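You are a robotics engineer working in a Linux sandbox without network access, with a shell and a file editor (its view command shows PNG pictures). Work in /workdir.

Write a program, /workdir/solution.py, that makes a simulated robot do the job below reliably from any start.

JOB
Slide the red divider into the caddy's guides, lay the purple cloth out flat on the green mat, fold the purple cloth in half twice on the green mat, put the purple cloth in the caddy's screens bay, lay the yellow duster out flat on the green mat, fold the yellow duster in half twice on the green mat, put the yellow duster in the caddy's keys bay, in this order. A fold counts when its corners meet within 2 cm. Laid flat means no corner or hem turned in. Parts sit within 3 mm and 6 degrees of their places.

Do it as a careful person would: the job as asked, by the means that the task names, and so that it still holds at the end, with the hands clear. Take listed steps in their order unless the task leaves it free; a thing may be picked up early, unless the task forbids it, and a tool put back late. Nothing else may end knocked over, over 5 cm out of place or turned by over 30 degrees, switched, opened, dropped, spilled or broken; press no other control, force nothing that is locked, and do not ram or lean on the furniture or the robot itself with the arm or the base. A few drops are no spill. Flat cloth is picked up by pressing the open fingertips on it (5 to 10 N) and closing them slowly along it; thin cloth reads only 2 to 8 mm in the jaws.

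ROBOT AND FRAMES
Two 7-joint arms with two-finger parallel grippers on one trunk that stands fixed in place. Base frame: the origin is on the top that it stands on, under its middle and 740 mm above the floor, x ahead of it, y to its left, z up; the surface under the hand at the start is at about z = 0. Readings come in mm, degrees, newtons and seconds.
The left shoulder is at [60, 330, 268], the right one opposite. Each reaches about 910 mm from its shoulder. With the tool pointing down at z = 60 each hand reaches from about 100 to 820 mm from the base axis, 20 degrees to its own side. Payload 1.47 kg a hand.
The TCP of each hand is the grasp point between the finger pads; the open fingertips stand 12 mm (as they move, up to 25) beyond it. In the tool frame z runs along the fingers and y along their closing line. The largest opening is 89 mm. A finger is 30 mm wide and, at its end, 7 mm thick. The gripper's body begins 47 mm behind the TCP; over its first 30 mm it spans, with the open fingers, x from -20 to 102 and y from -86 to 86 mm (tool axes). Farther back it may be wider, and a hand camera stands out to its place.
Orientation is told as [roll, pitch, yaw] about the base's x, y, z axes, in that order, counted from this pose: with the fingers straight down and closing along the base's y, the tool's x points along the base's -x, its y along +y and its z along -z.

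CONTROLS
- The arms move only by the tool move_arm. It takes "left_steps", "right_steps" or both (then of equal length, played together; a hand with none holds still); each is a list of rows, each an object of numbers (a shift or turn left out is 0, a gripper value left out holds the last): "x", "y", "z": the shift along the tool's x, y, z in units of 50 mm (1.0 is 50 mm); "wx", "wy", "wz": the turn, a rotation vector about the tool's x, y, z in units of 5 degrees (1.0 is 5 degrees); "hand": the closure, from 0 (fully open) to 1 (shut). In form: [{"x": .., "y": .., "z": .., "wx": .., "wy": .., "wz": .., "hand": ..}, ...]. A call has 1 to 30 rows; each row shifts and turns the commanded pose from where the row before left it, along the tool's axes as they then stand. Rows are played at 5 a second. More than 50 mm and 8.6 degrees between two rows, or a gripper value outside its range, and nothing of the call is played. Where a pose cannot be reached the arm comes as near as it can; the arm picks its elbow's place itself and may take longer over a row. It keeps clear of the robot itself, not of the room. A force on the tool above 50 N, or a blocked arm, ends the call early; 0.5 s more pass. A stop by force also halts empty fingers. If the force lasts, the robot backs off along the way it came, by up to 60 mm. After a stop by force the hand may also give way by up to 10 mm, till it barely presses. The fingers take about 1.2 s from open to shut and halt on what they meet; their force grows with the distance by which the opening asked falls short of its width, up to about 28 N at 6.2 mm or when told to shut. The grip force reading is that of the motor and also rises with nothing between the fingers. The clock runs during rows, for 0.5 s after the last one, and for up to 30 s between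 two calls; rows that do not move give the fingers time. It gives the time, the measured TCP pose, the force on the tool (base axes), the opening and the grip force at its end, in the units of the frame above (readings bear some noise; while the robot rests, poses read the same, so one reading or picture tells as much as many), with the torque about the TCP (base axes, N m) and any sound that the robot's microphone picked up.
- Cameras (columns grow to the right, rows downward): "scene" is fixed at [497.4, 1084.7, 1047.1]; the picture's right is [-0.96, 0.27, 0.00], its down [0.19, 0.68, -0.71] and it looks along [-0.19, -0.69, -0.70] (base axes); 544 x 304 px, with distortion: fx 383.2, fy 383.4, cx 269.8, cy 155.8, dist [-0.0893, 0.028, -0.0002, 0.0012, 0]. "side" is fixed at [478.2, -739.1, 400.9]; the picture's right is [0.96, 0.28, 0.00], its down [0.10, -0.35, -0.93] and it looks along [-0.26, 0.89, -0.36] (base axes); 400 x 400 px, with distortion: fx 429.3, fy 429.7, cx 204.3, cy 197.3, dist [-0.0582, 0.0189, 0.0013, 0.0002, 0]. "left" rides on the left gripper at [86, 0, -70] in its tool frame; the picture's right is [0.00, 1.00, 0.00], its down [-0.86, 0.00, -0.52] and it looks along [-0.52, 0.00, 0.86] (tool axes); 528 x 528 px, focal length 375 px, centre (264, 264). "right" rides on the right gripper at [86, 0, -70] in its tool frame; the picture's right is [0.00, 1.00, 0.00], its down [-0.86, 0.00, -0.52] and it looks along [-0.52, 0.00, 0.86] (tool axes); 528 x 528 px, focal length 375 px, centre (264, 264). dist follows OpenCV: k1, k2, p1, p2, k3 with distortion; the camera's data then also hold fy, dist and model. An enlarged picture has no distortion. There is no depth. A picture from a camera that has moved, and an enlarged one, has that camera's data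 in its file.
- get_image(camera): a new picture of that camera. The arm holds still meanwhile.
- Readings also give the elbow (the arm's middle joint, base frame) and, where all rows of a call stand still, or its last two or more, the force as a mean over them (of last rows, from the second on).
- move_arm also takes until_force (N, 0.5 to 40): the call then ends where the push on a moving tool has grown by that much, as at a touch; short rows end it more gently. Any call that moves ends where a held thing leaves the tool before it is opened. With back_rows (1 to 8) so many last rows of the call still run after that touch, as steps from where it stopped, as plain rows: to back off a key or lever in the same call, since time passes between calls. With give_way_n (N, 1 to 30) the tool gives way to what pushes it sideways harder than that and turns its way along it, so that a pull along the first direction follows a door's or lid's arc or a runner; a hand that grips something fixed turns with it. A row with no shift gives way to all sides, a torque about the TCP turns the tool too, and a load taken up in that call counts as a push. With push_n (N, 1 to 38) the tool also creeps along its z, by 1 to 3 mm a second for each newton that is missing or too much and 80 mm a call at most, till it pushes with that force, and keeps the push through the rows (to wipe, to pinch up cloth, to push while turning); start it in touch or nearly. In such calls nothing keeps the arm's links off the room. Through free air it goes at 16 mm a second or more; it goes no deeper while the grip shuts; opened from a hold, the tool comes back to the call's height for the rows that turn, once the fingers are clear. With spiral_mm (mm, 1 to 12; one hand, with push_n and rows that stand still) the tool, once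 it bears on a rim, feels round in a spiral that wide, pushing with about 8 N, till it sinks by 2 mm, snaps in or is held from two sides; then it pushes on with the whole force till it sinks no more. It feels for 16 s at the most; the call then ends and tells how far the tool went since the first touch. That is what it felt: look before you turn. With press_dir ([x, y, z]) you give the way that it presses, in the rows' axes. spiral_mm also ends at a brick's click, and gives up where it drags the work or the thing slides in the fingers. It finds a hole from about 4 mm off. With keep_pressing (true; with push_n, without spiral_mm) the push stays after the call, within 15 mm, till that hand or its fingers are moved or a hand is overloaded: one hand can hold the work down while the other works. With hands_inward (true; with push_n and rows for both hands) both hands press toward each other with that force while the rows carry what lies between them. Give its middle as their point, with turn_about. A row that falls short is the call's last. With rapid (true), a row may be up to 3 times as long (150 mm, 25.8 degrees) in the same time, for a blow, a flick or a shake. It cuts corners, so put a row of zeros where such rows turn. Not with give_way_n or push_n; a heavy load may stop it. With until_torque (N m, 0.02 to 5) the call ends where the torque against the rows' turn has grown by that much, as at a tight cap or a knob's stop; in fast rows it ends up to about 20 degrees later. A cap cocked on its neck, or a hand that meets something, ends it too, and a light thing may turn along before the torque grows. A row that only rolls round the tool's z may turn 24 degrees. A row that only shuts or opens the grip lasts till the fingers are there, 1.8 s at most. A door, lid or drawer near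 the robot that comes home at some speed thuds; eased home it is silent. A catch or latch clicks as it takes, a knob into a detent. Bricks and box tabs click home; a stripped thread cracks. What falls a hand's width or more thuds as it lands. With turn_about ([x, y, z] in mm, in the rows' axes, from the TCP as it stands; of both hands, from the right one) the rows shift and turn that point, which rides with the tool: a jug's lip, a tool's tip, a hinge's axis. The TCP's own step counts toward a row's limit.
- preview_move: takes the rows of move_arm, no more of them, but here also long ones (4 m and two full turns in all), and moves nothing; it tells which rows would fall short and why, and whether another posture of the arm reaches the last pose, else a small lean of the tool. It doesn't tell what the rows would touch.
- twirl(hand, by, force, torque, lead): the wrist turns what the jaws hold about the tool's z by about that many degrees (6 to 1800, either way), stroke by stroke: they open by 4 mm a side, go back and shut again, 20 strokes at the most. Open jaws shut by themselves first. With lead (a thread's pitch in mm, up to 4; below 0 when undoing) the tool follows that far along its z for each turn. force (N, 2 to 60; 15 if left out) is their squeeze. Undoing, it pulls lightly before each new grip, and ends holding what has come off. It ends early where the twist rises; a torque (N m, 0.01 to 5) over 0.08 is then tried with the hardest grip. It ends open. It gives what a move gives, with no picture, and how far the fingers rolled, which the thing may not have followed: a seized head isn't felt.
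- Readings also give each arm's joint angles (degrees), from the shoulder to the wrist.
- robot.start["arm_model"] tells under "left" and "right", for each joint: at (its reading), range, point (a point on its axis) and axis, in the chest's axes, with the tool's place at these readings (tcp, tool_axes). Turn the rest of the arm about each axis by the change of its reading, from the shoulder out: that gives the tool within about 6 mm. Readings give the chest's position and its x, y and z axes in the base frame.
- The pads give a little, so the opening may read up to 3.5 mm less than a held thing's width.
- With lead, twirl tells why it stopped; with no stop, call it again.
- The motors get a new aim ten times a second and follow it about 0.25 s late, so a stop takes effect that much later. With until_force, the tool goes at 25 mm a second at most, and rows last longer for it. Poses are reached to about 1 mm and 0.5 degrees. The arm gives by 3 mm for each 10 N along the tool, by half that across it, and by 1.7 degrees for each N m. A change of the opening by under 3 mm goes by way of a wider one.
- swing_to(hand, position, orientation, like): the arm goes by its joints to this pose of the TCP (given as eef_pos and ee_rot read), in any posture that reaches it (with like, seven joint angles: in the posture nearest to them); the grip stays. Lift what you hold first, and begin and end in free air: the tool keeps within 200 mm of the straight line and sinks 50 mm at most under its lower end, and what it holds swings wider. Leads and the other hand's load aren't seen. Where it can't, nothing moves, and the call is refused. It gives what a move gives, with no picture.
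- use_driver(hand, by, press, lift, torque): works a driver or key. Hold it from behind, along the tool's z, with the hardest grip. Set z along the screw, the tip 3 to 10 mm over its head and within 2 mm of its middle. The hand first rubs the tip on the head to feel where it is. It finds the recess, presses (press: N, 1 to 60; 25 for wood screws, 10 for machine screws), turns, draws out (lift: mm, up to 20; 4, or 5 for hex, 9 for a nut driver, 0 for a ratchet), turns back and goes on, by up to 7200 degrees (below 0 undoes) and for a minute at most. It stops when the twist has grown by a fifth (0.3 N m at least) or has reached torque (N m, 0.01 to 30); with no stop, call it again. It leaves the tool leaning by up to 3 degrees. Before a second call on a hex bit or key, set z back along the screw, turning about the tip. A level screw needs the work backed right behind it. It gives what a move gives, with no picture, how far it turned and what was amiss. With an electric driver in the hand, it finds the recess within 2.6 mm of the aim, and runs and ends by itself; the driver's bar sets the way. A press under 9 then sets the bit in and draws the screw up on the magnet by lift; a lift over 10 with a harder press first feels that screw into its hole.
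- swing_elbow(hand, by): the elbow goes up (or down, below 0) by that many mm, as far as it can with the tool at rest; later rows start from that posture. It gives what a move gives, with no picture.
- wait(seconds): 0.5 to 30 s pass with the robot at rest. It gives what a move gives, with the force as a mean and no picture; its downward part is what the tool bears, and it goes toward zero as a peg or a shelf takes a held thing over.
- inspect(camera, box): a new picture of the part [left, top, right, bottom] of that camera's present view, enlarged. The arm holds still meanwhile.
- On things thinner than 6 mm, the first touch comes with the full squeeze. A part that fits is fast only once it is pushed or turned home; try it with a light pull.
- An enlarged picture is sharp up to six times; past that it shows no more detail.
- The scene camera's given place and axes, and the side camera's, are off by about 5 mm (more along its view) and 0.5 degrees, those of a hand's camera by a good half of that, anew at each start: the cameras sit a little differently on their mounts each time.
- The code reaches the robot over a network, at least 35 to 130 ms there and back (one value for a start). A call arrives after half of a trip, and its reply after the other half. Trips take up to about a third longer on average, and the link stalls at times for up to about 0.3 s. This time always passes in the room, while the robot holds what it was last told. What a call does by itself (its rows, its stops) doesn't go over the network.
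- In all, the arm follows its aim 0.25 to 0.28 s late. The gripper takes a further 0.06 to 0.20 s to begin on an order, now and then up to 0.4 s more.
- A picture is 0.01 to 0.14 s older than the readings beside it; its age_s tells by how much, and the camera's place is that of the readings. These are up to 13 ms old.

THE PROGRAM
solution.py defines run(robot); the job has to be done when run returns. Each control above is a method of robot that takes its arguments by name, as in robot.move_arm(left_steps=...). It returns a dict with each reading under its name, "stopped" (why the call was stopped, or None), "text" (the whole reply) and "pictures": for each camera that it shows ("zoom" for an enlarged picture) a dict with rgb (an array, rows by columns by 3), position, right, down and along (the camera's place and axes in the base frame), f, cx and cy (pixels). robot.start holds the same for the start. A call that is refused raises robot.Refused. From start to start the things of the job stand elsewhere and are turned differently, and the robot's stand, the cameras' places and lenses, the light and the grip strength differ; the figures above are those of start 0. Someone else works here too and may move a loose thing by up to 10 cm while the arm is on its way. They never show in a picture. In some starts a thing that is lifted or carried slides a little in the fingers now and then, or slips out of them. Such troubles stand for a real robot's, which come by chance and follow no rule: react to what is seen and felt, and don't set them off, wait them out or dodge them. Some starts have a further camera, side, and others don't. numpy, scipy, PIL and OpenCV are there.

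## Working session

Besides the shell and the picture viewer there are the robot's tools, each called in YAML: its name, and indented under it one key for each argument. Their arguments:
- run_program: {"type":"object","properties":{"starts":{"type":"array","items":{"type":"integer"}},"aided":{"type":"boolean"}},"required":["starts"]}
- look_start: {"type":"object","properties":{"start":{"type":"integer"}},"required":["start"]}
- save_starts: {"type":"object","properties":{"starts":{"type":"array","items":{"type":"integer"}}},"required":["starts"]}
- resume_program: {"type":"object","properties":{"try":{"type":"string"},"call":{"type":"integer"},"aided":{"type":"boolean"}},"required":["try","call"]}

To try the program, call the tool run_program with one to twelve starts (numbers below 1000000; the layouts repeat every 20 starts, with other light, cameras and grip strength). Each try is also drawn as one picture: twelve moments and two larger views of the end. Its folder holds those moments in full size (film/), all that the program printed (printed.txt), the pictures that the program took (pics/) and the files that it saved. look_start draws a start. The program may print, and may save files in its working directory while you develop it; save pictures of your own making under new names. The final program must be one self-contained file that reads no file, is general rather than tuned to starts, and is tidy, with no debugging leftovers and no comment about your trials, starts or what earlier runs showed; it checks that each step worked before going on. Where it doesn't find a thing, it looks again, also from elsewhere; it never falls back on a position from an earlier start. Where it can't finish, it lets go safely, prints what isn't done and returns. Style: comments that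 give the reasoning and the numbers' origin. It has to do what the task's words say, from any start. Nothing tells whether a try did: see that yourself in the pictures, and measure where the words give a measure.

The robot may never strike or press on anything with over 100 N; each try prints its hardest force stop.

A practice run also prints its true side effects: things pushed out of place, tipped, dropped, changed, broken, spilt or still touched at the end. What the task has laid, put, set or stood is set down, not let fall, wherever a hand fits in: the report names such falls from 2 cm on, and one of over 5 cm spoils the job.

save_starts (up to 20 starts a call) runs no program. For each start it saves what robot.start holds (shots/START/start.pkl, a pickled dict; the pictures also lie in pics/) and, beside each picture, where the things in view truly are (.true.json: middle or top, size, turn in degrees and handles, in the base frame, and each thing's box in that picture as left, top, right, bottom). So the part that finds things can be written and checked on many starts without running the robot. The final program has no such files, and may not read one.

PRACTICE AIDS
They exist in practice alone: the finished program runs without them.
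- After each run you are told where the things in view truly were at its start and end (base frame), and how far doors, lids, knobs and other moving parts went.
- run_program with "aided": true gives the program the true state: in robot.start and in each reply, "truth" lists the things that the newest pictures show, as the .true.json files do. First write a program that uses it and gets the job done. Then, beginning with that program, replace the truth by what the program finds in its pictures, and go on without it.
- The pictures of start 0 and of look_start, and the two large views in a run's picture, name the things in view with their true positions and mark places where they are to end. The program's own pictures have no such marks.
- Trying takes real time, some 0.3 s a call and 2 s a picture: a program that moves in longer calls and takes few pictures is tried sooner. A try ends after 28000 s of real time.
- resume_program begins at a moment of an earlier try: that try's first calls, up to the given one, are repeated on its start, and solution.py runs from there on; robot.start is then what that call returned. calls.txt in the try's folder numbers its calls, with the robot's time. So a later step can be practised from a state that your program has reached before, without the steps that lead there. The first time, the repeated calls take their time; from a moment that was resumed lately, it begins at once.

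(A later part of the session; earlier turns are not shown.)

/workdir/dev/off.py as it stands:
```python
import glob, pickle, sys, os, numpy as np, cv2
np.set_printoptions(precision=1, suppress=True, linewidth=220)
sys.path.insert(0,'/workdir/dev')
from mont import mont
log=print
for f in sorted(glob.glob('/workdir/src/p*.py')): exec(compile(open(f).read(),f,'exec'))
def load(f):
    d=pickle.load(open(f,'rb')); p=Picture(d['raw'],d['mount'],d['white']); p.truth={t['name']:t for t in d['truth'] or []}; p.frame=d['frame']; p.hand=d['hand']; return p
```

```bash
cd /workdir && cat src/p5.py src/p7.py; sed -n 1,60p src/p0.py
```

```text
# ------------------------------------------------------------- the workplace

class Bench:
    """What all steps share: the arms, the cameras and where the mat and caddy are."""

    def __init__(self, robot):
        self.arms = Arms(robot)
        self.eyes = Eyes(robot, self.arms)
        self.mat = self.caddy = self.stand = None

    def park(self, *hands):
        """Take hands up and to their own sides, out of the other's way and view."""
        paths = {}
        for hand in hands:
            now = self.arms.place(hand)
            spot = at(SHOULDER[hand] + (290, 190), 260)
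            if length(now - spot) > 15:
                paths[hand] = [Way(z=max(now[2], 130)), Way(spot, easy_yaw(hand, spot), UPRIGHT)]
        if paths:
            self.arms.go(paths)

    def scan(self, first, gap=WIDE_OPEN, hands=HANDS):
        """Pictures of the table: of one spot first, then of all of it, from two directions."""
        spots = [np.array([x, y], float) for x in (300, 460) for y in (-330, -90, 190, 480)]
        for turn in (0, 70):
            for spot in [first] + sorted(spots, key=lambda s: length(s - first)):
                hand = "left" if spot[1] > 90 else "right"
                if hand in hands:
                    self.park(OTHER[hand])
                    yield self.eyes.look(hand, at(spot, 430), easy_yaw(hand, spot) + turn, gap=gap)

    def sightings(self, colour, least, spot):
        """Places to look for a thing: where it is expected, then wherever a scan shows its colour."""
        yield spot
        for picture in self.scan(spot):
            for pixels in picture.blobs(colour, 15, least)[:1]:
                yield picture.on_level(pixels, 15).mean(0)

    @staticmethod
    def reaches(hand, spot):
        return NEAREST_REACH < length(spot - SHOULDER[hand]) < 700

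    def hand_for(self, spot):
        """The hand to work at a spot, with the other one parked."""
        hand = "left" if spot[1] > 0 and (self.reaches("left", spot) or not self.reaches("right", spot)) else "right"
        self.park(OTHER[hand])
        return hand

    def bay(self, end):
        """The half of the caddy at one end: -1 for SCREENS, 1 for KEYS."""
        return Rect(self.caddy.middle + end * CADDY_SIZE[0] / 4 * self.caddy.axes[0], self.caddy.angle, CADDY_SIZE / (2, 1))

    def room(self, spots):
        """How far spots are from the caddy's walls, the divider and the divider's stand."""
        walls = self.caddy.outside(spots)
        divider = self.caddy._replace(size=CADDY_SIZE * (0, 1)).outside(spots)
        return np.min([np.abs(walls), divider, self.stand.outside(spots)], 0)

    def free(self, spot):
        return self.room(spot) > 28

    def free_spot(self, shape):
        """Where to take a cloth whose edges are all too near to something."""
        spots = (shape.middle + np.linspace(0, 0.8, 5)[:, None, None] * (shape.outline[::10] - shape.middle)).reshape(-1, 2)
        spot = spots[np.argmax(self.room(spots))]
        if self.room(spot) < 40:
            raise Unfinished("there is no room for the fingers at the cloth")
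        return Edge(spot + 14 * self.mat.axes[1], -self.mat.axes[1])

    def glimpse(self, colour, least, otherwise, hands=HANDS):
        """Where the pictures of the start show a colour within these hands' reach, as a first spot to look at."""
        for camera in ("left", "right", "scene", "side"):
            if camera in self.arms.robot.start["pictures"]:
                picture = Picture(self.arms.robot.start["pictures"][camera])
                for pixels in picture.blobs(colour, 15, least):
                    spot = picture.on_level(pixels, 15).mean(0)
                    if any(length(spot - SHOULDER[hand]) < 650 for hand in hands):
                        return spot
        return np.array(otherwise, float)

    def find_mat(self):
        for picture in self.scan(self.glimpse("green", 60000, (350, 100))):
            for pixels in picture.blobs("green", MAT_TOP, 50000)[:1]:
                spot, seen = Rect.around(picture.on_level(pixels, MAT_TOP)).middle, []
                for hand in HANDS:
                    self.park(OTHER[hand])
                    seen.append(self.eyes.calibrate(hand, spot))
                if all(seen):
                    self.mat = Rect(seen[0].middle, nearest(seen[0].angle, 0, 90), seen[0].size)
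                    return
        raise Unfinished("the green mat is not to be seen")

    def find_caddy(self, spot):
        """Find the empty caddy by its labels, then exactly by its guides.  The right hand keeps its grip."""
        for picture in self.scan(spot, None, ["right"]):
            rough = caddy_by_labels(picture)
            if rough is None:
                continue
            self.eyes.go_to("right", at(rough.middle, 260), nearest(rough.angle, -150, 180), gap=None)
            ends = []
            for outward in (rough.angle + 90, rough.angle - 90):
                near = rough.middle + toward(outward) * GUIDE_SPAN / 2
                ends.append(guide_near(self.eyes.snap("right", at(near, GUIDE_TOP), 70), near, outward))
            if all(end is not None for end in ends) and abs(length(ends[0] - ends[1]) - GUIDE_SPAN) < 3:
                self.caddy = Rect(np.mean(ends, 0), heading(ends[0] - ends[1]) - 90, CADDY_SIZE)
                log("CADDY", self.caddy)  # DEV
                return True
        return False

    def track_caddy(self):
        """Find the caddy again by the divider in it, since a cloth may cover a label."""
        for picture in itertools.chain([self.eyes.snap("right")], self.scan(self.caddy.middle, None, ["right"])):
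            for pixels in picture.blobs("red", 30, 600)[:1]:
                rough = Rect.around(picture.on_level(pixels, 30))
                pose = fit_divider([picture], [standing(self.caddy.middle, self.caddy.angle + 90),
                                               standing(rough.middle, rough.angle)], (0, 1, 5))
                if pose:
                    self.caddy = Rect(pose[0][:2], nearest(heading(pose[1][:, 1]), self.caddy.angle, 180), CADDY_SIZE)
                    return True
        return False


# ---------------------------------------------------------------- the divider

class Divider:
    """Takes the divider by its tab and slides it into the guides."""

    HAND = "right"
    GRIP = 52.0  # TCP over the lower edge: the pads still cover the tab if it slides a little
    CARRY = CADDY_RIM + GRIP + 22  # clear of the rim even then

    def __init__(self, bench):
        self.bench, self.arms, self.eyes = bench, bench.arms, bench.eyes

    def find(self, spot):
        """The divider's pose from three views, and the first of them, which is from high above."""
        for place in self.bench.sightings("red", 600, spot):
            self.bench.park(OTHER[self.HAND])
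            views = [self.eyes.look(self.HAND, at(place, 400))]
            for pixels in views[0].blobs("red", 30, 600)[:1]:
                rough = Rect.around(views[0].on_level(pixels, 30))
                yaw = nearest(rough.angle, easy_yaw(self.HAND, rough.middle), 180)
                views += [self.eyes.look(self.HAND, at(rough.middle + rough.axes[1] * aside, 270), yaw)
                          for aside in (-70, 70)]
                guess = [standing(rough.middle, rough.angle)]
                pose = fit_divider(views, guess, (0, 1, 2, 4, 5)) or fit_divider(views, guess)
                tlog("red divider")  # DEV
                if pose:
                    return *pose, views[0]
        raise Unfinished("the red divider is not to be seen")

    @staticmethod
    def seated(place, axes, caddy):
        """Beside the ribs it would be 7 mm off the middle, on top of them 40 mm too high."""
        return (length(place[:2] - caddy.middle) < 3.5 and abs(place[2] - CADDY_FLOOR) < 5
                and abs(axes[:2, 0] @ caddy.axes[1]) > np.cos(np.radians(2.2)))

    def held(self):
        return 8 < self.arms.gap(self.HAND) < 15

    def let_go(self):
        self.arms.go({self.HAND: [Way(gap=40), Way(z=150)]})

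    def pick(self, place, axes):
        hand, arms = self.HAND, self.arms
        yaw, lean = yaw_and_lean(axes @ TOOL_DOWN)
        yaw = nearest(yaw, easy_yaw(hand, place), 180)
        grip = place + axes[:, 2] * self.GRIP
        arms.go({hand: Way(grip + 60 * axes[:, 2], yaw, lean if length(lean) > 3 else UPRIGHT, 40)}, rest=2)
        # It may have been moved while the hand was on its way.
        picture = self.eyes.snap(hand)
        blobs = picture.blobs("red", 30, 300)
        if not blobs or np.percentile(np.abs(off_divider(picture, blobs[0], place, axes)), 95) > 3:
            return False
        if arms.go({hand: Way(grip)}, step=10, until_force=6):
            arms.go({hand: Way(gap=0)}, rest=1)
            if self.held():
                arms.go({hand: [Way(z=max(self.CARRY, grip[2] + 20)), Way(lean=UPRIGHT)]}, step=12)
        if not self.held():
            self.let_go()
        return self.held()

    def sight(self):
        """Carry it to the caddy.  Returns the hand's spot and yaw that put it over the slots, or None.
        The camera is straight over one end of the plate; with the plate a little to one side,
        the same picture shows that end and its guide, so the camera's own errors cancel."""
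        hand, arms, bench = self.HAND, self.arms, self.bench
        for _ in range(3):
            caddy = bench.caddy
            yaw = nearest(caddy.angle + 90, easy_yaw(hand, caddy.middle), 180)
            outward = -toward(yaw)
            arms.go({hand: Way(at(caddy.middle + 13 * perp(outward), self.CARRY), yaw, UPRIGHT)}, step=20, rest=2)
            if not self.held():
                break
            near = caddy.middle + outward * GUIDE_SPAN / 2
            picture = self.eyes.snap(hand, at(near + 7 * perp(outward), GUIDE_TOP), 80)
            tlog("red divider")  # DEV
            guide = guide_near(picture, near, heading(outward))
            levels = self.CARRY - self.GRIP + np.array([0, DIVIDER_PLATE[1, 2]])
            blobs = picture.blobs("red", levels[1], 30)
            labels = caddy_by_labels(self.eyes.snap(hand)) or caddy
            if blobs and guide is not None and length(guide - near) < 5 and abs(nearest(labels.angle - caddy.angle, 0)) < 1.5:
                # The outline is partly the upper edge's and partly the lower one's, so the plate
                # is what it covers on both levels.  Blur makes it 0.4 mm too long.
                edges = [picture.on_level(blobs[0], z) @ np.array([outward, perp(outward)]).T for z in levels]
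                edges = [edge[edge[:, 0] > edge[:, 0].max() - 6] for edge in edges]
                low, high = np.max([e.min(0) for e in edges], 0), np.min([e.max(0) for e in edges], 0)
                end = outward * (high[0] - 0.4) + perp(outward) * (low[1] + high[1]) / 2
                now = arms.measured(hand)
                reach = turned([0, 0, yaw - now[3]])[:2, :2] @ (end - now[:2])
                log("SIGHT", guide + outward * (DIVIDER_PLATE[1, 0] - GUIDE_SPAN) / 2 - reach, reach)  # DEV
                return guide + outward * (DIVIDER_PLATE[1, 0] - GUIDE_SPAN) / 2 - reach, yaw
            if not bench.find_caddy(caddy.middle):
                break
        return None

    def insert(self):
        """Lower it into the guides.  They leave 1 mm of play, so if it meets a rib or the rim it is
        tried again, swung a little about the end that was sighted or shifted along its length."""
        hand, arms = self.HAND, self.arms
        home = Way(z=CADDY_FLOOR + self.GRIP - 5)
        for stray in (1.0, 1.0, 1.8):
            aim = self.sight()
            if aim is None:
                break
            spot, yaw = aim
            for swing, along in stray * np.array([(0, 0), (0, -1.1), (0, 1.1), (0.5, 0), (-0.5, 0)]):
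                arms.settle(hand, spot + toward(yaw + swing) * (GUIDE_SPAN / 2 + along) - toward(yaw) * GUIDE_SPAN / 2, yaw + swing)
                arms.go({hand: home}, step=4, until_force=3)
                height = arms.place(hand)[2]
                log("PROBE", swing, along, height - self.GRIP)  # DEV
                if height - self.GRIP < GUIDE_TOP - 12:
                    # Both ends are in; the guides lead it the rest of the way.
                    arms.go({hand: home}, step=2, until_force=6)
                    return True
                arms.go({hand: Way(z=height + 5)})
            arms.go({hand: Way(z=self.CARRY)})
        return False

    def fit(self):
        bench, arms = self.bench, self.arms
        spot = bench.glimpse("red", 600, bench.mat.middle - (0, 250), [self.HAND])
        if not bench.find_caddy(spot - (0, 100)):
            raise Unfinished("the caddy and its guides are not to be seen")
        for _ in range(6):
            place, axes, view = self.find(spot)
            bench.stand = bench.stand or Rect(place[:2], heading(axes[:, 0]), STAND_SIZE)
            caddy = caddy_by_labels(view) or bench.caddy
            if self.seated(place, axes, caddy):
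                bench.caddy = caddy
                return
            spot = place[:2]
            if not self.pick(place, axes):
                continue
            taken = Way(arms.place(self.HAND), arms.yaw(self.HAND), UPRIGHT)
            if not self.insert() and self.held():
                # Put it back, to take it anew.
                arms.go({self.HAND: taken}, step=20)
                arms.settle(self.HAND, spot, taken.yaw)
                arms.go({self.HAND: Way(z=self.GRIP)}, step=4, until_force=4)
            self.let_go()
            spot = arms.place(self.HAND)[:2]
        raise Unfinished("the divider does not sit in the guides")


# -------------------------------------------------------------------- the job

def run(robot):
    bench = Bench(robot)
    steps = [("find the green mat", bench.find_mat),
             ("slide the red divider into the guides", lambda: Divider(bench).fit()),
             ("spread, fold and stow the purple cloth", lambda: Cloth(bench, "purple", "purple cloth").put_away(-1)),
             ("spread, fold and stow the yellow duster", lambda: Cloth(bench, "yellow", "yellow duster").put_away(1))]
    try:
        while steps:
            steps[0][1]()
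            log("DONE", steps[0][0])  # DEV
            del steps[0]
    except (Unfinished, robot.Refused) as reason:
        print(f"Not done: {'; '.join(name for name, _ in steps)} ({reason})")
    bench.park(*HANDS)
"""Fit the divider into the caddy, then spread, fold and stow both cloths.

Everything is found with the two hand cameras, which are first calibrated on
the edges of the mat.  Each step is checked by touch or by sight and is done
again if it has not worked.  Lengths are in mm, angles in degrees, forces in N.
"""
import itertools
from collections import namedtuple

import cv2
import numpy as np
from scipy.ndimage import gaussian_filter1d, maximum_filter1d
from scipy.optimize import least_squares
from scipy.spatial import cKDTree
from scipy.spatial.transform import Rotation

# The robot, from its description.
HANDS = ("left", "right")
OTHER = {"left": "right", "right": "left"}
SIDE = {"left": 1.0, "right": -1.0}
SHOULDER = {hand: np.array([60.0, 330.0 * SIDE[hand]]) for hand in HANDS}
TOOL_DOWN = np.diag([-1.0, 1.0, -1.0])
CAMERA_IN_TOOL = np.array([86.0, 0.0, -70.0])
WIDE_OPEN = 89.0
FINGERTIP = 25.0  # beyond the TCP, with the fingers less than half open
NEAREST_REACH = 198.0  # nearer to the shoulder, an upright hand meets its own arm

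# The things of the job, measured in hand camera pictures.
MAT_TOP = 2.0
CADDY_SIZE = np.array([360.0, 180.0])
CADDY_FLOOR, CADDY_RIM, GUIDE_TOP = 4.0, 45.0, 43.0
GUIDE_SPAN = 164.5  # between the middles of the two pairs of ribs
# The divider as two boxes (middle, size) about the middle of its lower edge.
DIVIDER_PLATE = np.array([[0, 0, 20.0], [171.0, 3.5, 40.0]])
DIVIDER_TAB = np.array([[0, 0, 49.0], [59.0, 11.5, 16.0]])
STAND_SIZE = np.array([120.0, 44.0])
CLOTH_SIDE = 252.0
CLOTH_LAYER = 1.5


class Unfinished(Exception):
    """A step cannot be completed; the message says why."""


# ------------------------------------------------------------------ geometry

def length(v):
    return float(np.linalg.norm(v))


def unit(v):
    return np.asarray(v, float) / (length(v) + 1e-12)


def heading(v):
    return float(np.degrees(np.arctan2(v[1], v[0])))


def toward(angle):
    return np.array([np.cos(np.radians(angle)), np.sin(np.radians(angle))])
```

```bash
cd /workdir && for n in 0 1 2 3 4 5 6 7 8 9 10 11; do echo "== $n"; sed '/^FLAT/q' runs/063_start$n/log.txt | grep -E "^SHAPE.*cover|^LACKS|TRUTH" | tail -n +6 | sed -E 's/corners \[\[.*\]\] sides/sides/; s/TRUTH k[0-9]+ \[\[.*\]\]//' | tr '\n' ' ' | sed 's/   *open/\n open/g' | cut -c1-250; echo; done; python3 dev/stages.py 1.1 4 runs/063_start4:4:8 runs/063_start10:4:8
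```

```text
== 0

 open 0.93 top 15.0 SHAPE k064 cover 0.95 sides [250.6 243.9 251.5 234.9] missing [ 1.4  1.   0.9 13.4] crooked [0.6 2.  6.8 6.4]
 open 0.96 top 15.0 SHAPE k073 cover 0.99 sides [252.3 243.2 258.4 250.8] missing [0.6 3.3 7.8 4.3] crooked [1.8 1.6 6.  3.4] LACKS [ 1.  1.  2.  3.  3.  3.  1.  1.  2.  2.  1.  1.  1.  1. 13.  5.  3.  5.  4.  1.  1.  1.  1.  2.  0.  1.  3.  4.]
 open 0.97 top 14.0 SHAPE k085 cover 1.00 sides [252.4 248.9 257.3 247.6] missing [0.6 3.7 5.6 4.1] crooked [1.9 1.7 4.5 3. ] 

== 1

 open 0.94 top 16.0 SHAPE k064 cover 0.97 sides [252.7 246.  251.9 247.2] missing [ 0.5  2.1  2.1 11. ] crooked [1.6 0.6 4.5 7.9]
 open 0.97 top 15.0 SHAPE k072 cover 0.99 sides [258.1 242.8 254.9 251. ] missing [4.9 2.2 6.5 1. ] crooked [0.7 0.9 5.2 4.4] 

== 2

 open 0.94 top 16.0 SHAPE k064 cover 0.97 sides [247.5 246.2 243.9 253.7] missing [ 1.7  3.4 12.6  2.8] crooked [1.3 2.7 7.3 1.7]
 open 0.96 top 16.0 SHAPE k072 cover 0.98 sides [250.3 239.  258.  252.6] missing [0.7 3.4 9.5 5.9] crooked [1.5 1.9 6.7 3.9] LACKS [ 1.  1.  3.  3.  3.  3.  2.  0.  1.  2.  1.  1.  0.  5. 18. 10.  5.  5.  5.  1.  1.  2.  0.  2.  1.  0.  2.  2.]
 open 0.97 top 16.0 SHAPE k092 cover 0.99 sides [251.1 246.9 255.9 248.1] missing [0.5 2.9 4.4 5.6] crooked [1.3 1.2 3.5 3.8] 

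== 3

 open 0.94 top 17.0 SHAPE k070 cover 0.98 sides [255.3 252.1 241.1 245. ] missing [2.3 1.1 1.9 1.1] crooked [1.8 1.7 3.6 3.2]
 open 0.95 top 16.0 SHAPE k079 cover 0.98 sides [256.2 237.8 254.2 249.4] missing [3.8 0.9 4.3 2.2] crooked [0.7 1.4 3.6 2.9] LACKS [ 1.  0.  1.  2.  2.  2.  3.  2.  0.  1.  1.  2.  1.  2. 10.  6.  3.  1.  2.  1.  1.  2.  1.  0.  2.  1.  1.  2.]
 open 0.96 top 15.0 SHAPE k091 cover 0.99 sides [256.5 244.  254.  246.9] missing [4.  0.9 1.2 1.2] crooked [0.8 1.4 2.1 2.8] 

== 4

 open 0.97 top 15.0 SHAPE k064 cover 1.00 sides [255.5 252.3 245.9 253.7] missing [ 0.4  1.5 12.2  1. ] crooked [0.8 1.9 7.6 0.9]
 open 0.97 top 15.0 SHAPE k073 cover 1.00 sides [255.2 244.9 255.5 253.9] missing [ 0.4  0.5 11.2  3. ] crooked [0.9 1.1 7.8 2.1] LACKS [ 2.  1.  0.  0.  1.  1.  2.  2.  0.  0.  0.  1.  0.  6. 19.  9.  5.  5.  4.  2.  1.  0.  1.  2.  1.  1.  1.  0.]
 open 0.93 top 17.0 SHAPE k093 cover 0.97 sides [252.  253.1 257.5 230.7] missing [2.3 0.6 4.9 9.8] crooked [2.3 2.7 7.  2.1]
 open 0.98 top 14.0 SHAPE k119 cover 1.01 sides [253.7 253.6 253.9 251.9] missing [2.2 5.8 0.3 0.7] crooked [4.1 1.3 3.5 0.9]
 open 0.97 top 15.0 SHAPE k127 cover 0.99 sides [254.5 250.3 255.5 250.6] missing [16.4  0.1  1.2  3.4] crooked [ 2.9  2.2  0.7 12.4] LACKS [ 2.  4.  1.  1.  1.  1.  2.  1.  0.  1.  1.  2.  0.  0.  1.  1.  1.  1.  0.  0.  2.  1.  1.  2.  2.  2.  7. 1

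== 5

 open 0.98 top 16.0 SHAPE k064 cover 1.01 sides [254.7 256.6 252.8 248.6] missing [ 0.7  3.1  1.1 13.1] crooked [1.4 1.9 2.6 8.2]
 open 0.97 top 16.0 SHAPE k073 cover 1.00 sides [257.6 244.  256.5 255.8] missing [ 4.7  1.  10.4  2.8] crooked [1.7 0.8 7.2 2.1] LACKS [ 1.  1.  1.  1.  1.  2.  1.  2.  0.  0.  1.  1.  0.  3. 16.  8.  4.  3.  3.  1.  1.  1.  0.  2.  2.  2.  1.  1.]
 open 0.98 top 15.0 SHAPE k085 cover 1.02 sides [258.  250.1 254.3 253.9] missing [4.3 0.4 3.7 1.7] crooked [1.6 0.8 1.8 2. ] 

== 6

 open 0.92 top 19.0 SHAPE k064 cover 0.94 sides [257.9 244.4 240.1 238.4] missing [2.3 0.4 0.7 6.7] crooked [0.9 0.7 6.2 6.2]
 open 0.96 top 17.0 SHAPE k072 cover 0.99 sides [253.2 239.2 257.8 253.9] missing [0.7 1.3 6.5 4.5] crooked [0.8 0.5 5.8 2.7] LACKS [2. 2. 4. 5. 7. 8. 8. 2. 1. 1. 1. 1. 1. 2. 9. 4. 1. 2. 3. 1. 1. 1. 0. 2. 0. 1. 3. 5.]
 open 0.97 top 15.0 SHAPE k092 cover 1.00 sides [253.7 244.4 256.8 250. ] missing [0.8 0.8 1.2 4.4] crooked [0.8 1.3 3.7 2.7] 

== 7

 open 0.97 top 15.0 SHAPE k072 cover 0.99 sides [254.5 243.2 251.3 254.2] missing [2.1 0.7 0.5 1.8] crooked [1.3 1.  1.4 2.3]
 open 0.98 top 10.0 SHAPE k080 cover 1.01 sides [257.6 251.8 255.9 246.3] missing [0.4 5.5 2.7 1.5] crooked [3.  3.2 1.  0.9] 

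== 8

 open 0.97 top 14.0 SHAPE k071 cover 0.99 sides [245.1 250.4 251.9 252.6] missing [3.7 0.7 0.9 0.7] crooked [1.4 0.7 1.5 6.2]
 open 0.97 top 13.0 SHAPE k079 cover 1.00 sides [258.9 250.9 251.3 246.3] missing [1.4 5.4 0.4 0.5] crooked [2.  2.6 0.8 1.2] 

== 9

 open 0.97 top 15.0 SHAPE k066 cover 0.99 sides [251.4 245.6 253.4 251.9] missing [1.2 2.9 1.3 1.5] crooked [1.  1.4 7.5 2.1]
 open 0.98 top 10.0 SHAPE k074 cover 1.00 sides [257.7 248.9 254.5 248. ] missing [1.1 4.9 2.5 2.4] crooked [2.9 1.8 1.4 0.9] 

== 10

 open 0.96 top 16.0 SHAPE k072 cover 0.98 sides [240.7 249.7 254.1 248.9] missing [1.6 1.7 4.7 7.5] crooked [1.6 1.7 2.2 2.1]
 open 0.96 top 17.0 SHAPE k080 cover 0.98 sides [251.4 244.2 256.7 249.4] missing [ 0.3  0.6  2.5 14.1] crooked [2.1 0.8 2.1 4.2] LACKS [2. 1. 3. 3. 4. 4. 7. 2. 2. 1. 0. 0. 0. 1. 1. 0. 1. 1. 1. 0. 2. 8. 0. 2. 0. 2. 3. 4.]
 open 0.93 top 16.0 SHAPE k094 cover 0.96 sides [247.5 249.1 248.3 243. ] missing [14.2  0.5  1.8  3.2] crooked [5.4 0.8 1.1 1.8]
 open 0.98 top 16.0 SHAPE k120 cover 1.01 sides [252.6 258.5 252.2 253.7] missing [6.4 7.5 3.3 0.5] crooked [2.4 1.1 0.6 1.4]
 open 0.97 top 14.0 SHAPE k128 cover 1.01 sides [256.5 251.1 257.9 249.2] missing [1.  5.7 9.  3.3] crooked [1.8 4.2 0.8 0.7] LACKS [1. 2. 2. 1. 0. 2. 3. 3. 1. 2. 2. 2. 1. 4. 2. 1. 0. 0. 1. 2. 1. 2. 2. 2. 2. 1. 1. 0.] 

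== 11

 open 0.96 top 14.0 SHAPE k066 cover 0.98 sides [253.2 243.  247.8 252.4] missing [1.5 1.  0.6 3.4] crooked [0.6 1.2 1.1 1.2]
 open 0.98 top 9.0 SHAPE k074 cover 1.00 sides [255.6 250.9 256.3 244. ] missing [3.5 4.2 2.6 2.5] crooked [2.5 1.9 1.5 2. ] 
```

View /workdir/tmp/m.png

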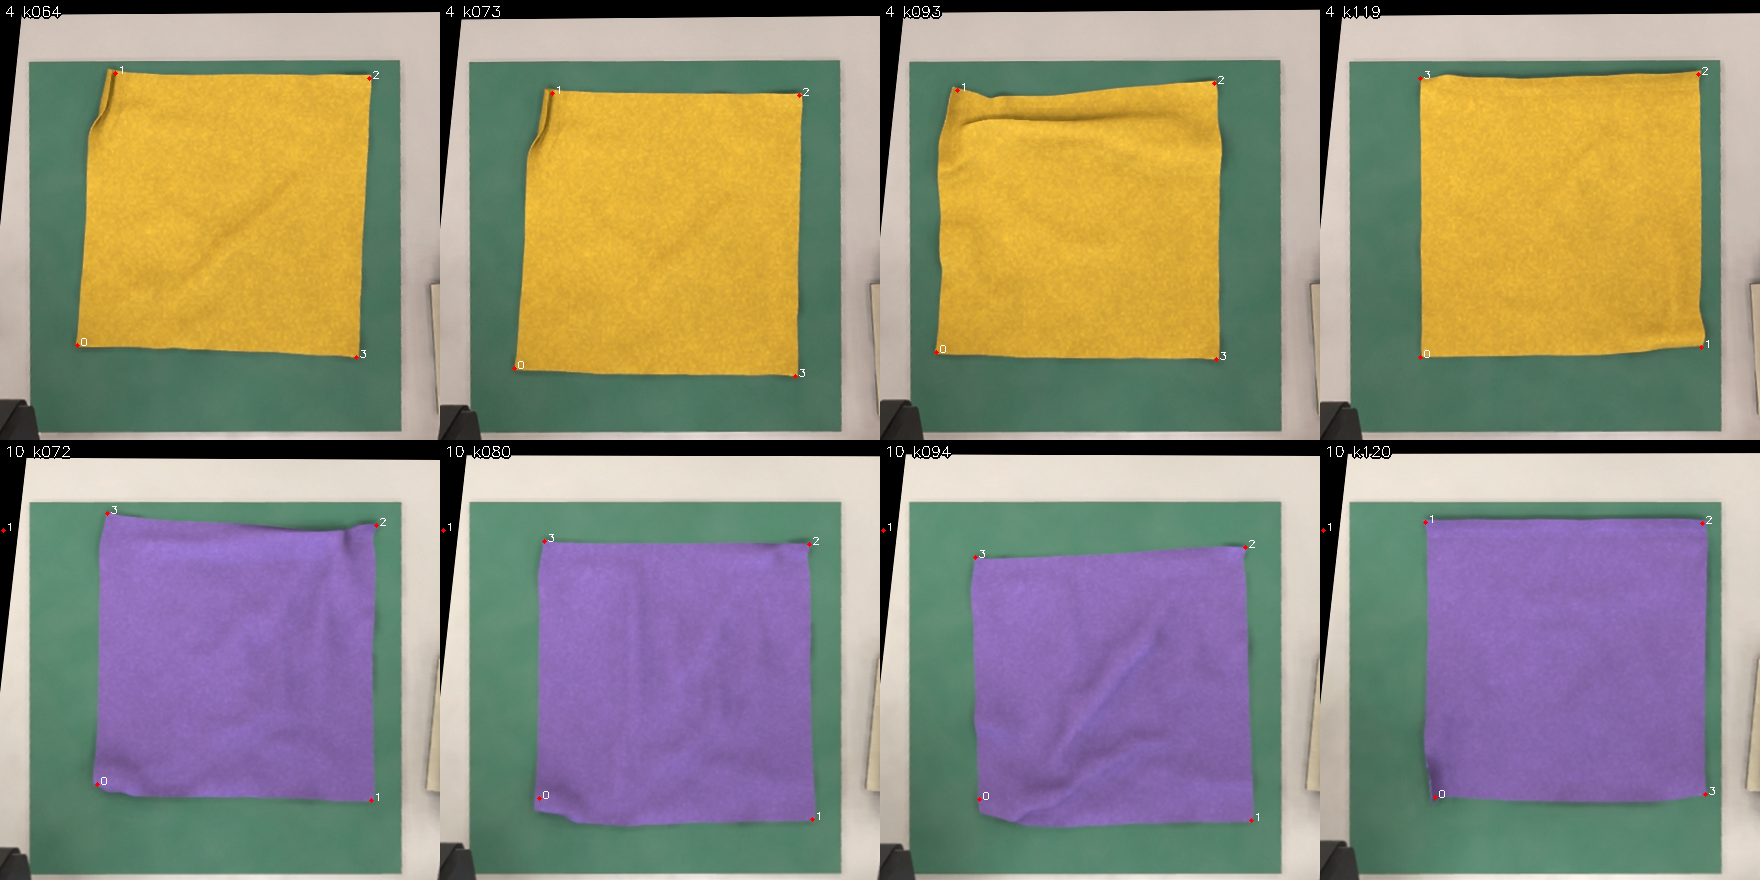

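```bash
cd /workdir && python3 dev/stages.py 0.9 5 runs/063_start7:0:5 runs/063_start8:0:5 runs/063_start9:0:5 runs/063_start10:0:5  runs/063_start11:0:5
```

```text
(no output)
```

View /workdir/tmp/m.png

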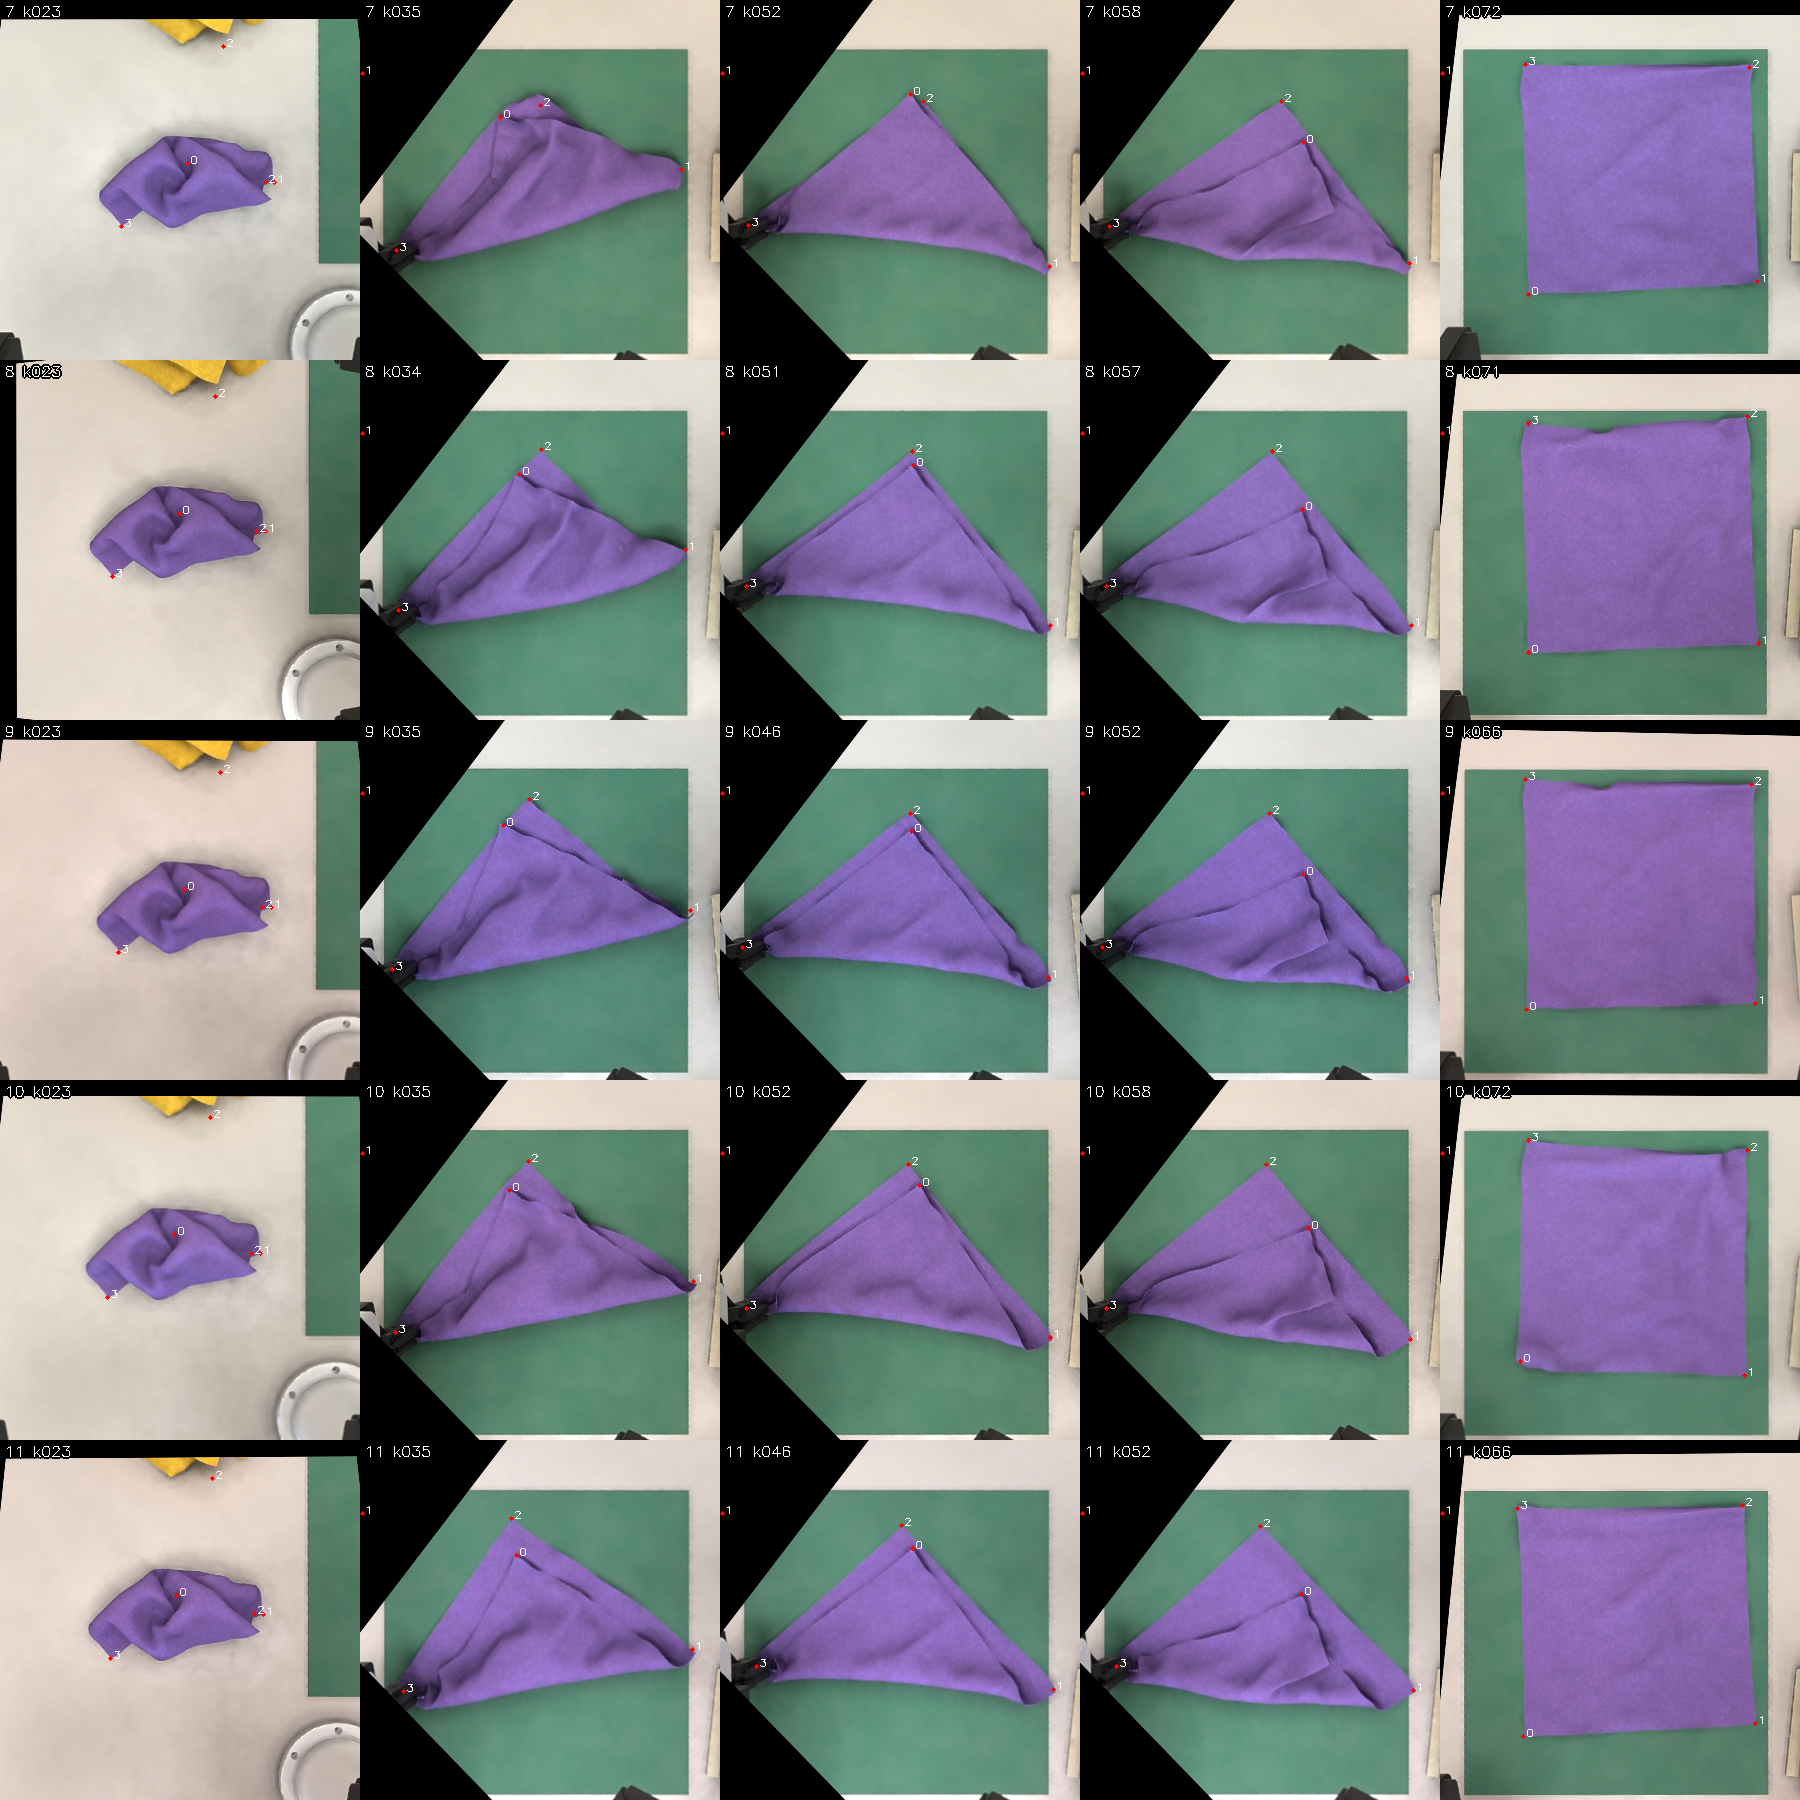

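```bash
cd /workdir && for r in 056 058 062 063; do for d in runs/${r}_*; do echo $(basename $d) $(grep -h "^OPT" $d/log.txt) $(sed '/^SPAN/q' $d/log.txt | grep "^TAKE" | sed "s/TAKE//; s/[{}':a-z]//g" | tr '\n' ';'); done; done; grep -n "TRAIL" -m1 -A9 runs/063_start8/log.txt | cut -c1-200
```

```text
056_start0 OPT 7 16 28 45 45 20 0.0; 28 2.1; 20 0.0; 28 2.2;
056_start1 OPT 7 20 34 45 45 26 0.0; 34 1.7; 26 0.8;
056_start10 OPT 7 25 40 55 55 32 3.3; 32 1.6;
056_start11 OPT 7 30 32 55 55 24 2.2; 24 0.7; 32 7.9; 27 2.1;
056_start2 OPT 7 25 40 45 45 32 1.8; 32 2.0;
056_start3 OPT 7 30 32 45 45 24 1.2;
056_start4 OPT 7 16 28 75 75 20 0.1; 28 1.4; 20 0.0; 28 1.8;
056_start5 OPT 7 20 34 75 75 26 0.0; 34 2.1; 26 0.1; 34 2.2;
056_start6 OPT 7 25 40 75 75 32 1.5; 32 1.7;
056_start7 OPT 7 30 32 75 75 24 0.9;
056_start8 OPT 7 16 28 55 55 20 0.2; 28 1.5; 20 1.1;
056_start9 OPT 7 20 34 55 55 26 1.9; 26 0.0; 34 2.1;
058_start0 OPT (390, 464) (1,) 12 28 0 105 28 1.7; 34 2.5;
058_start1 OPT (390, 464) (-1,) 12 28 0 105 28 2.3; 34 1.7;
058_start10 OPT (463, 382) (1,) 12 27 1 60 27 1.7; 34 2.1;
058_start11 OPT (390, 464) (1,) 12 32 1 60 32 2.1; 34 1.7;
058_start2 OPT (390, 464) (1,) 16 22 0 105 22 1.4; 34 1.9;
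058_start3 OPT (390, 464) (-1,) 16 22 0 105 22 2.3; 34 0.0; 42 2.3;
058_start4 OPT (463, 382) (-1,) 12 26 0 105 26 2.1; 34 1.6;
058_start5 OPT (463, 382) (-1,) 40 26 0 105 26 2.0; 34 2.1;
058_start6 OPT (463, 382) (1,) 35 26 0 105 26 2.2; 34 2.1;
058_start7 OPT (463, 382) (1,) 50 26 0 105 26 2.5; 34 1.6;
058_start8 OPT (463, 382) (1,) 12 16 0 105 16 2.3; 34 0.9;
058_start9 OPT (463, 382) (1,) 12 38 0 105 38 10.0; 46 2.0; 34 1.9;
062_start0 OPT 40 26.0 1.8; 36 9.2; 44 8.4; 39 8.7;
062_start1 OPT 44 26.0 1.9; 36 1.8;
062_start10 OPT 34 26.0 1.9; 36 8.2; 44 1.7;
062_start11 OPT 21 26.0 1.6; 36 1.3;
062_start2 OPT 34 26.0 2.1; 36 2.0;
062_start3 OPT 21 26.0 2.1; 36 2.3;
062_start4 OPT 40 26.0 2.5; 36 8.5; 44 8.4; 39 7.7;
062_start5 OPT 44 26.0 2.3; 36 2.0;
062_start6 OPT 34 26.0 2.2; 36 1.7;
062_start7 OPT 21 26.0 2.2; 36 1.4;
062_start8 OPT 40 26.0 1.5; 36 1.6;
062_start9 OPT 44 26.0 1.6; 36 1.8;
063_start0 OPT 4 2 26.0 2.1; 36 1.7;
063_start1 OPT 7 2 26.0 2.2; 36 1.5;
063_start10 OPT 4 8 26.0 1.7; 36 8.4; 44 1.8;
063_start11 OPT 7 8 26.0 1.6; 36 1.9;
063_start2 OPT 4 8 26.0 2.2; 36 2.4;
063_start3 OPT 7 8 26.0 2.0; 36 8.9; 44 2.0;
063_start4 OPT 4 2 26.0 2.1; 36 1.9;
063_start5 OPT 7 2 26.0 1.9; 36 1.6;
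063_start6 OPT 4 8 26.0 2.4; 36 1.6;
063_start7 OPT 7 8 26.0 1.7; 36 6.5; 44 2.2;
063_start8 OPT 4 2 26.0 1.8; 36 8.2; 44 1.6;
063_start9 OPT 7 2 26.0 1.4; 36 1.6;
33:TRAIL (Edge(place=array([328. ,  47.3]), inward=array([0., 0.])), np.float64(-262.114130077704))
34-  mv#35 23 t=84.2 T=119 r [ 329.    45.8   44.9 -262.     0.2   -0.1] e[ 1.  -1.5  1.9] F[0.1 0.8 0.5] o43.5   
35-  mv#36 3 t=85.4 T=122 r [ 327.    47.8   32.4 -261.9    0.2    0. ] e[-1.   0.5  0.4] F[-0.6 -0.1 -0.3] o43.5   
36-  mv#37 12 t=89.7 T=132 r [ 327.8   48.4   27.4 -262.1    0.    -0.1] e[-0.2  1.1 -4.6] F[-1.2 -1.2  7.7] o17.9 {'push_n': 8}  
37-  mv#38 5 t=96.7 T=149 r [ 327.2   48.    27.2 -262.3   -0.    -0. ] e[-0.8  0.7 -0.2] F[-1.2 -1.   6.1] o8.5 {'push_n': 6}  
38-  mv#39 3 t=97.8 T=152 r [ 327.1   48.3   36.  -262.2   -0.    -0. ] e[-0.9  1.  -3.2] F[ 0.9  0.8 -0.2] o8.2   
39-TAKE 36 {'right': 8.2}
40-  mv#40 5 t=99.8 T=157 r [ 326.5   46.9  110.5 -262.2   -0.1   -0.1] e[-0.6 -1.4  0.5] F[-0.7  0.3 -0.4] o20.1   
41-  mv#41 6 t=101.5 T=161 r [ 328.6   45.7   44.5 -262.2   -0.    -0. ] e[ 0.6 -1.6  1.5] F[-0.2 -0.2  0.2] o52.0   
42-  mv#42 3 t=102.7 T=163 r [ 327.6   48.    32.3 -262.2   -0.    -0. ] e[-0.4  0.7  0.3] F[-0.7 -0.1 -0.7] o52.0   
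```

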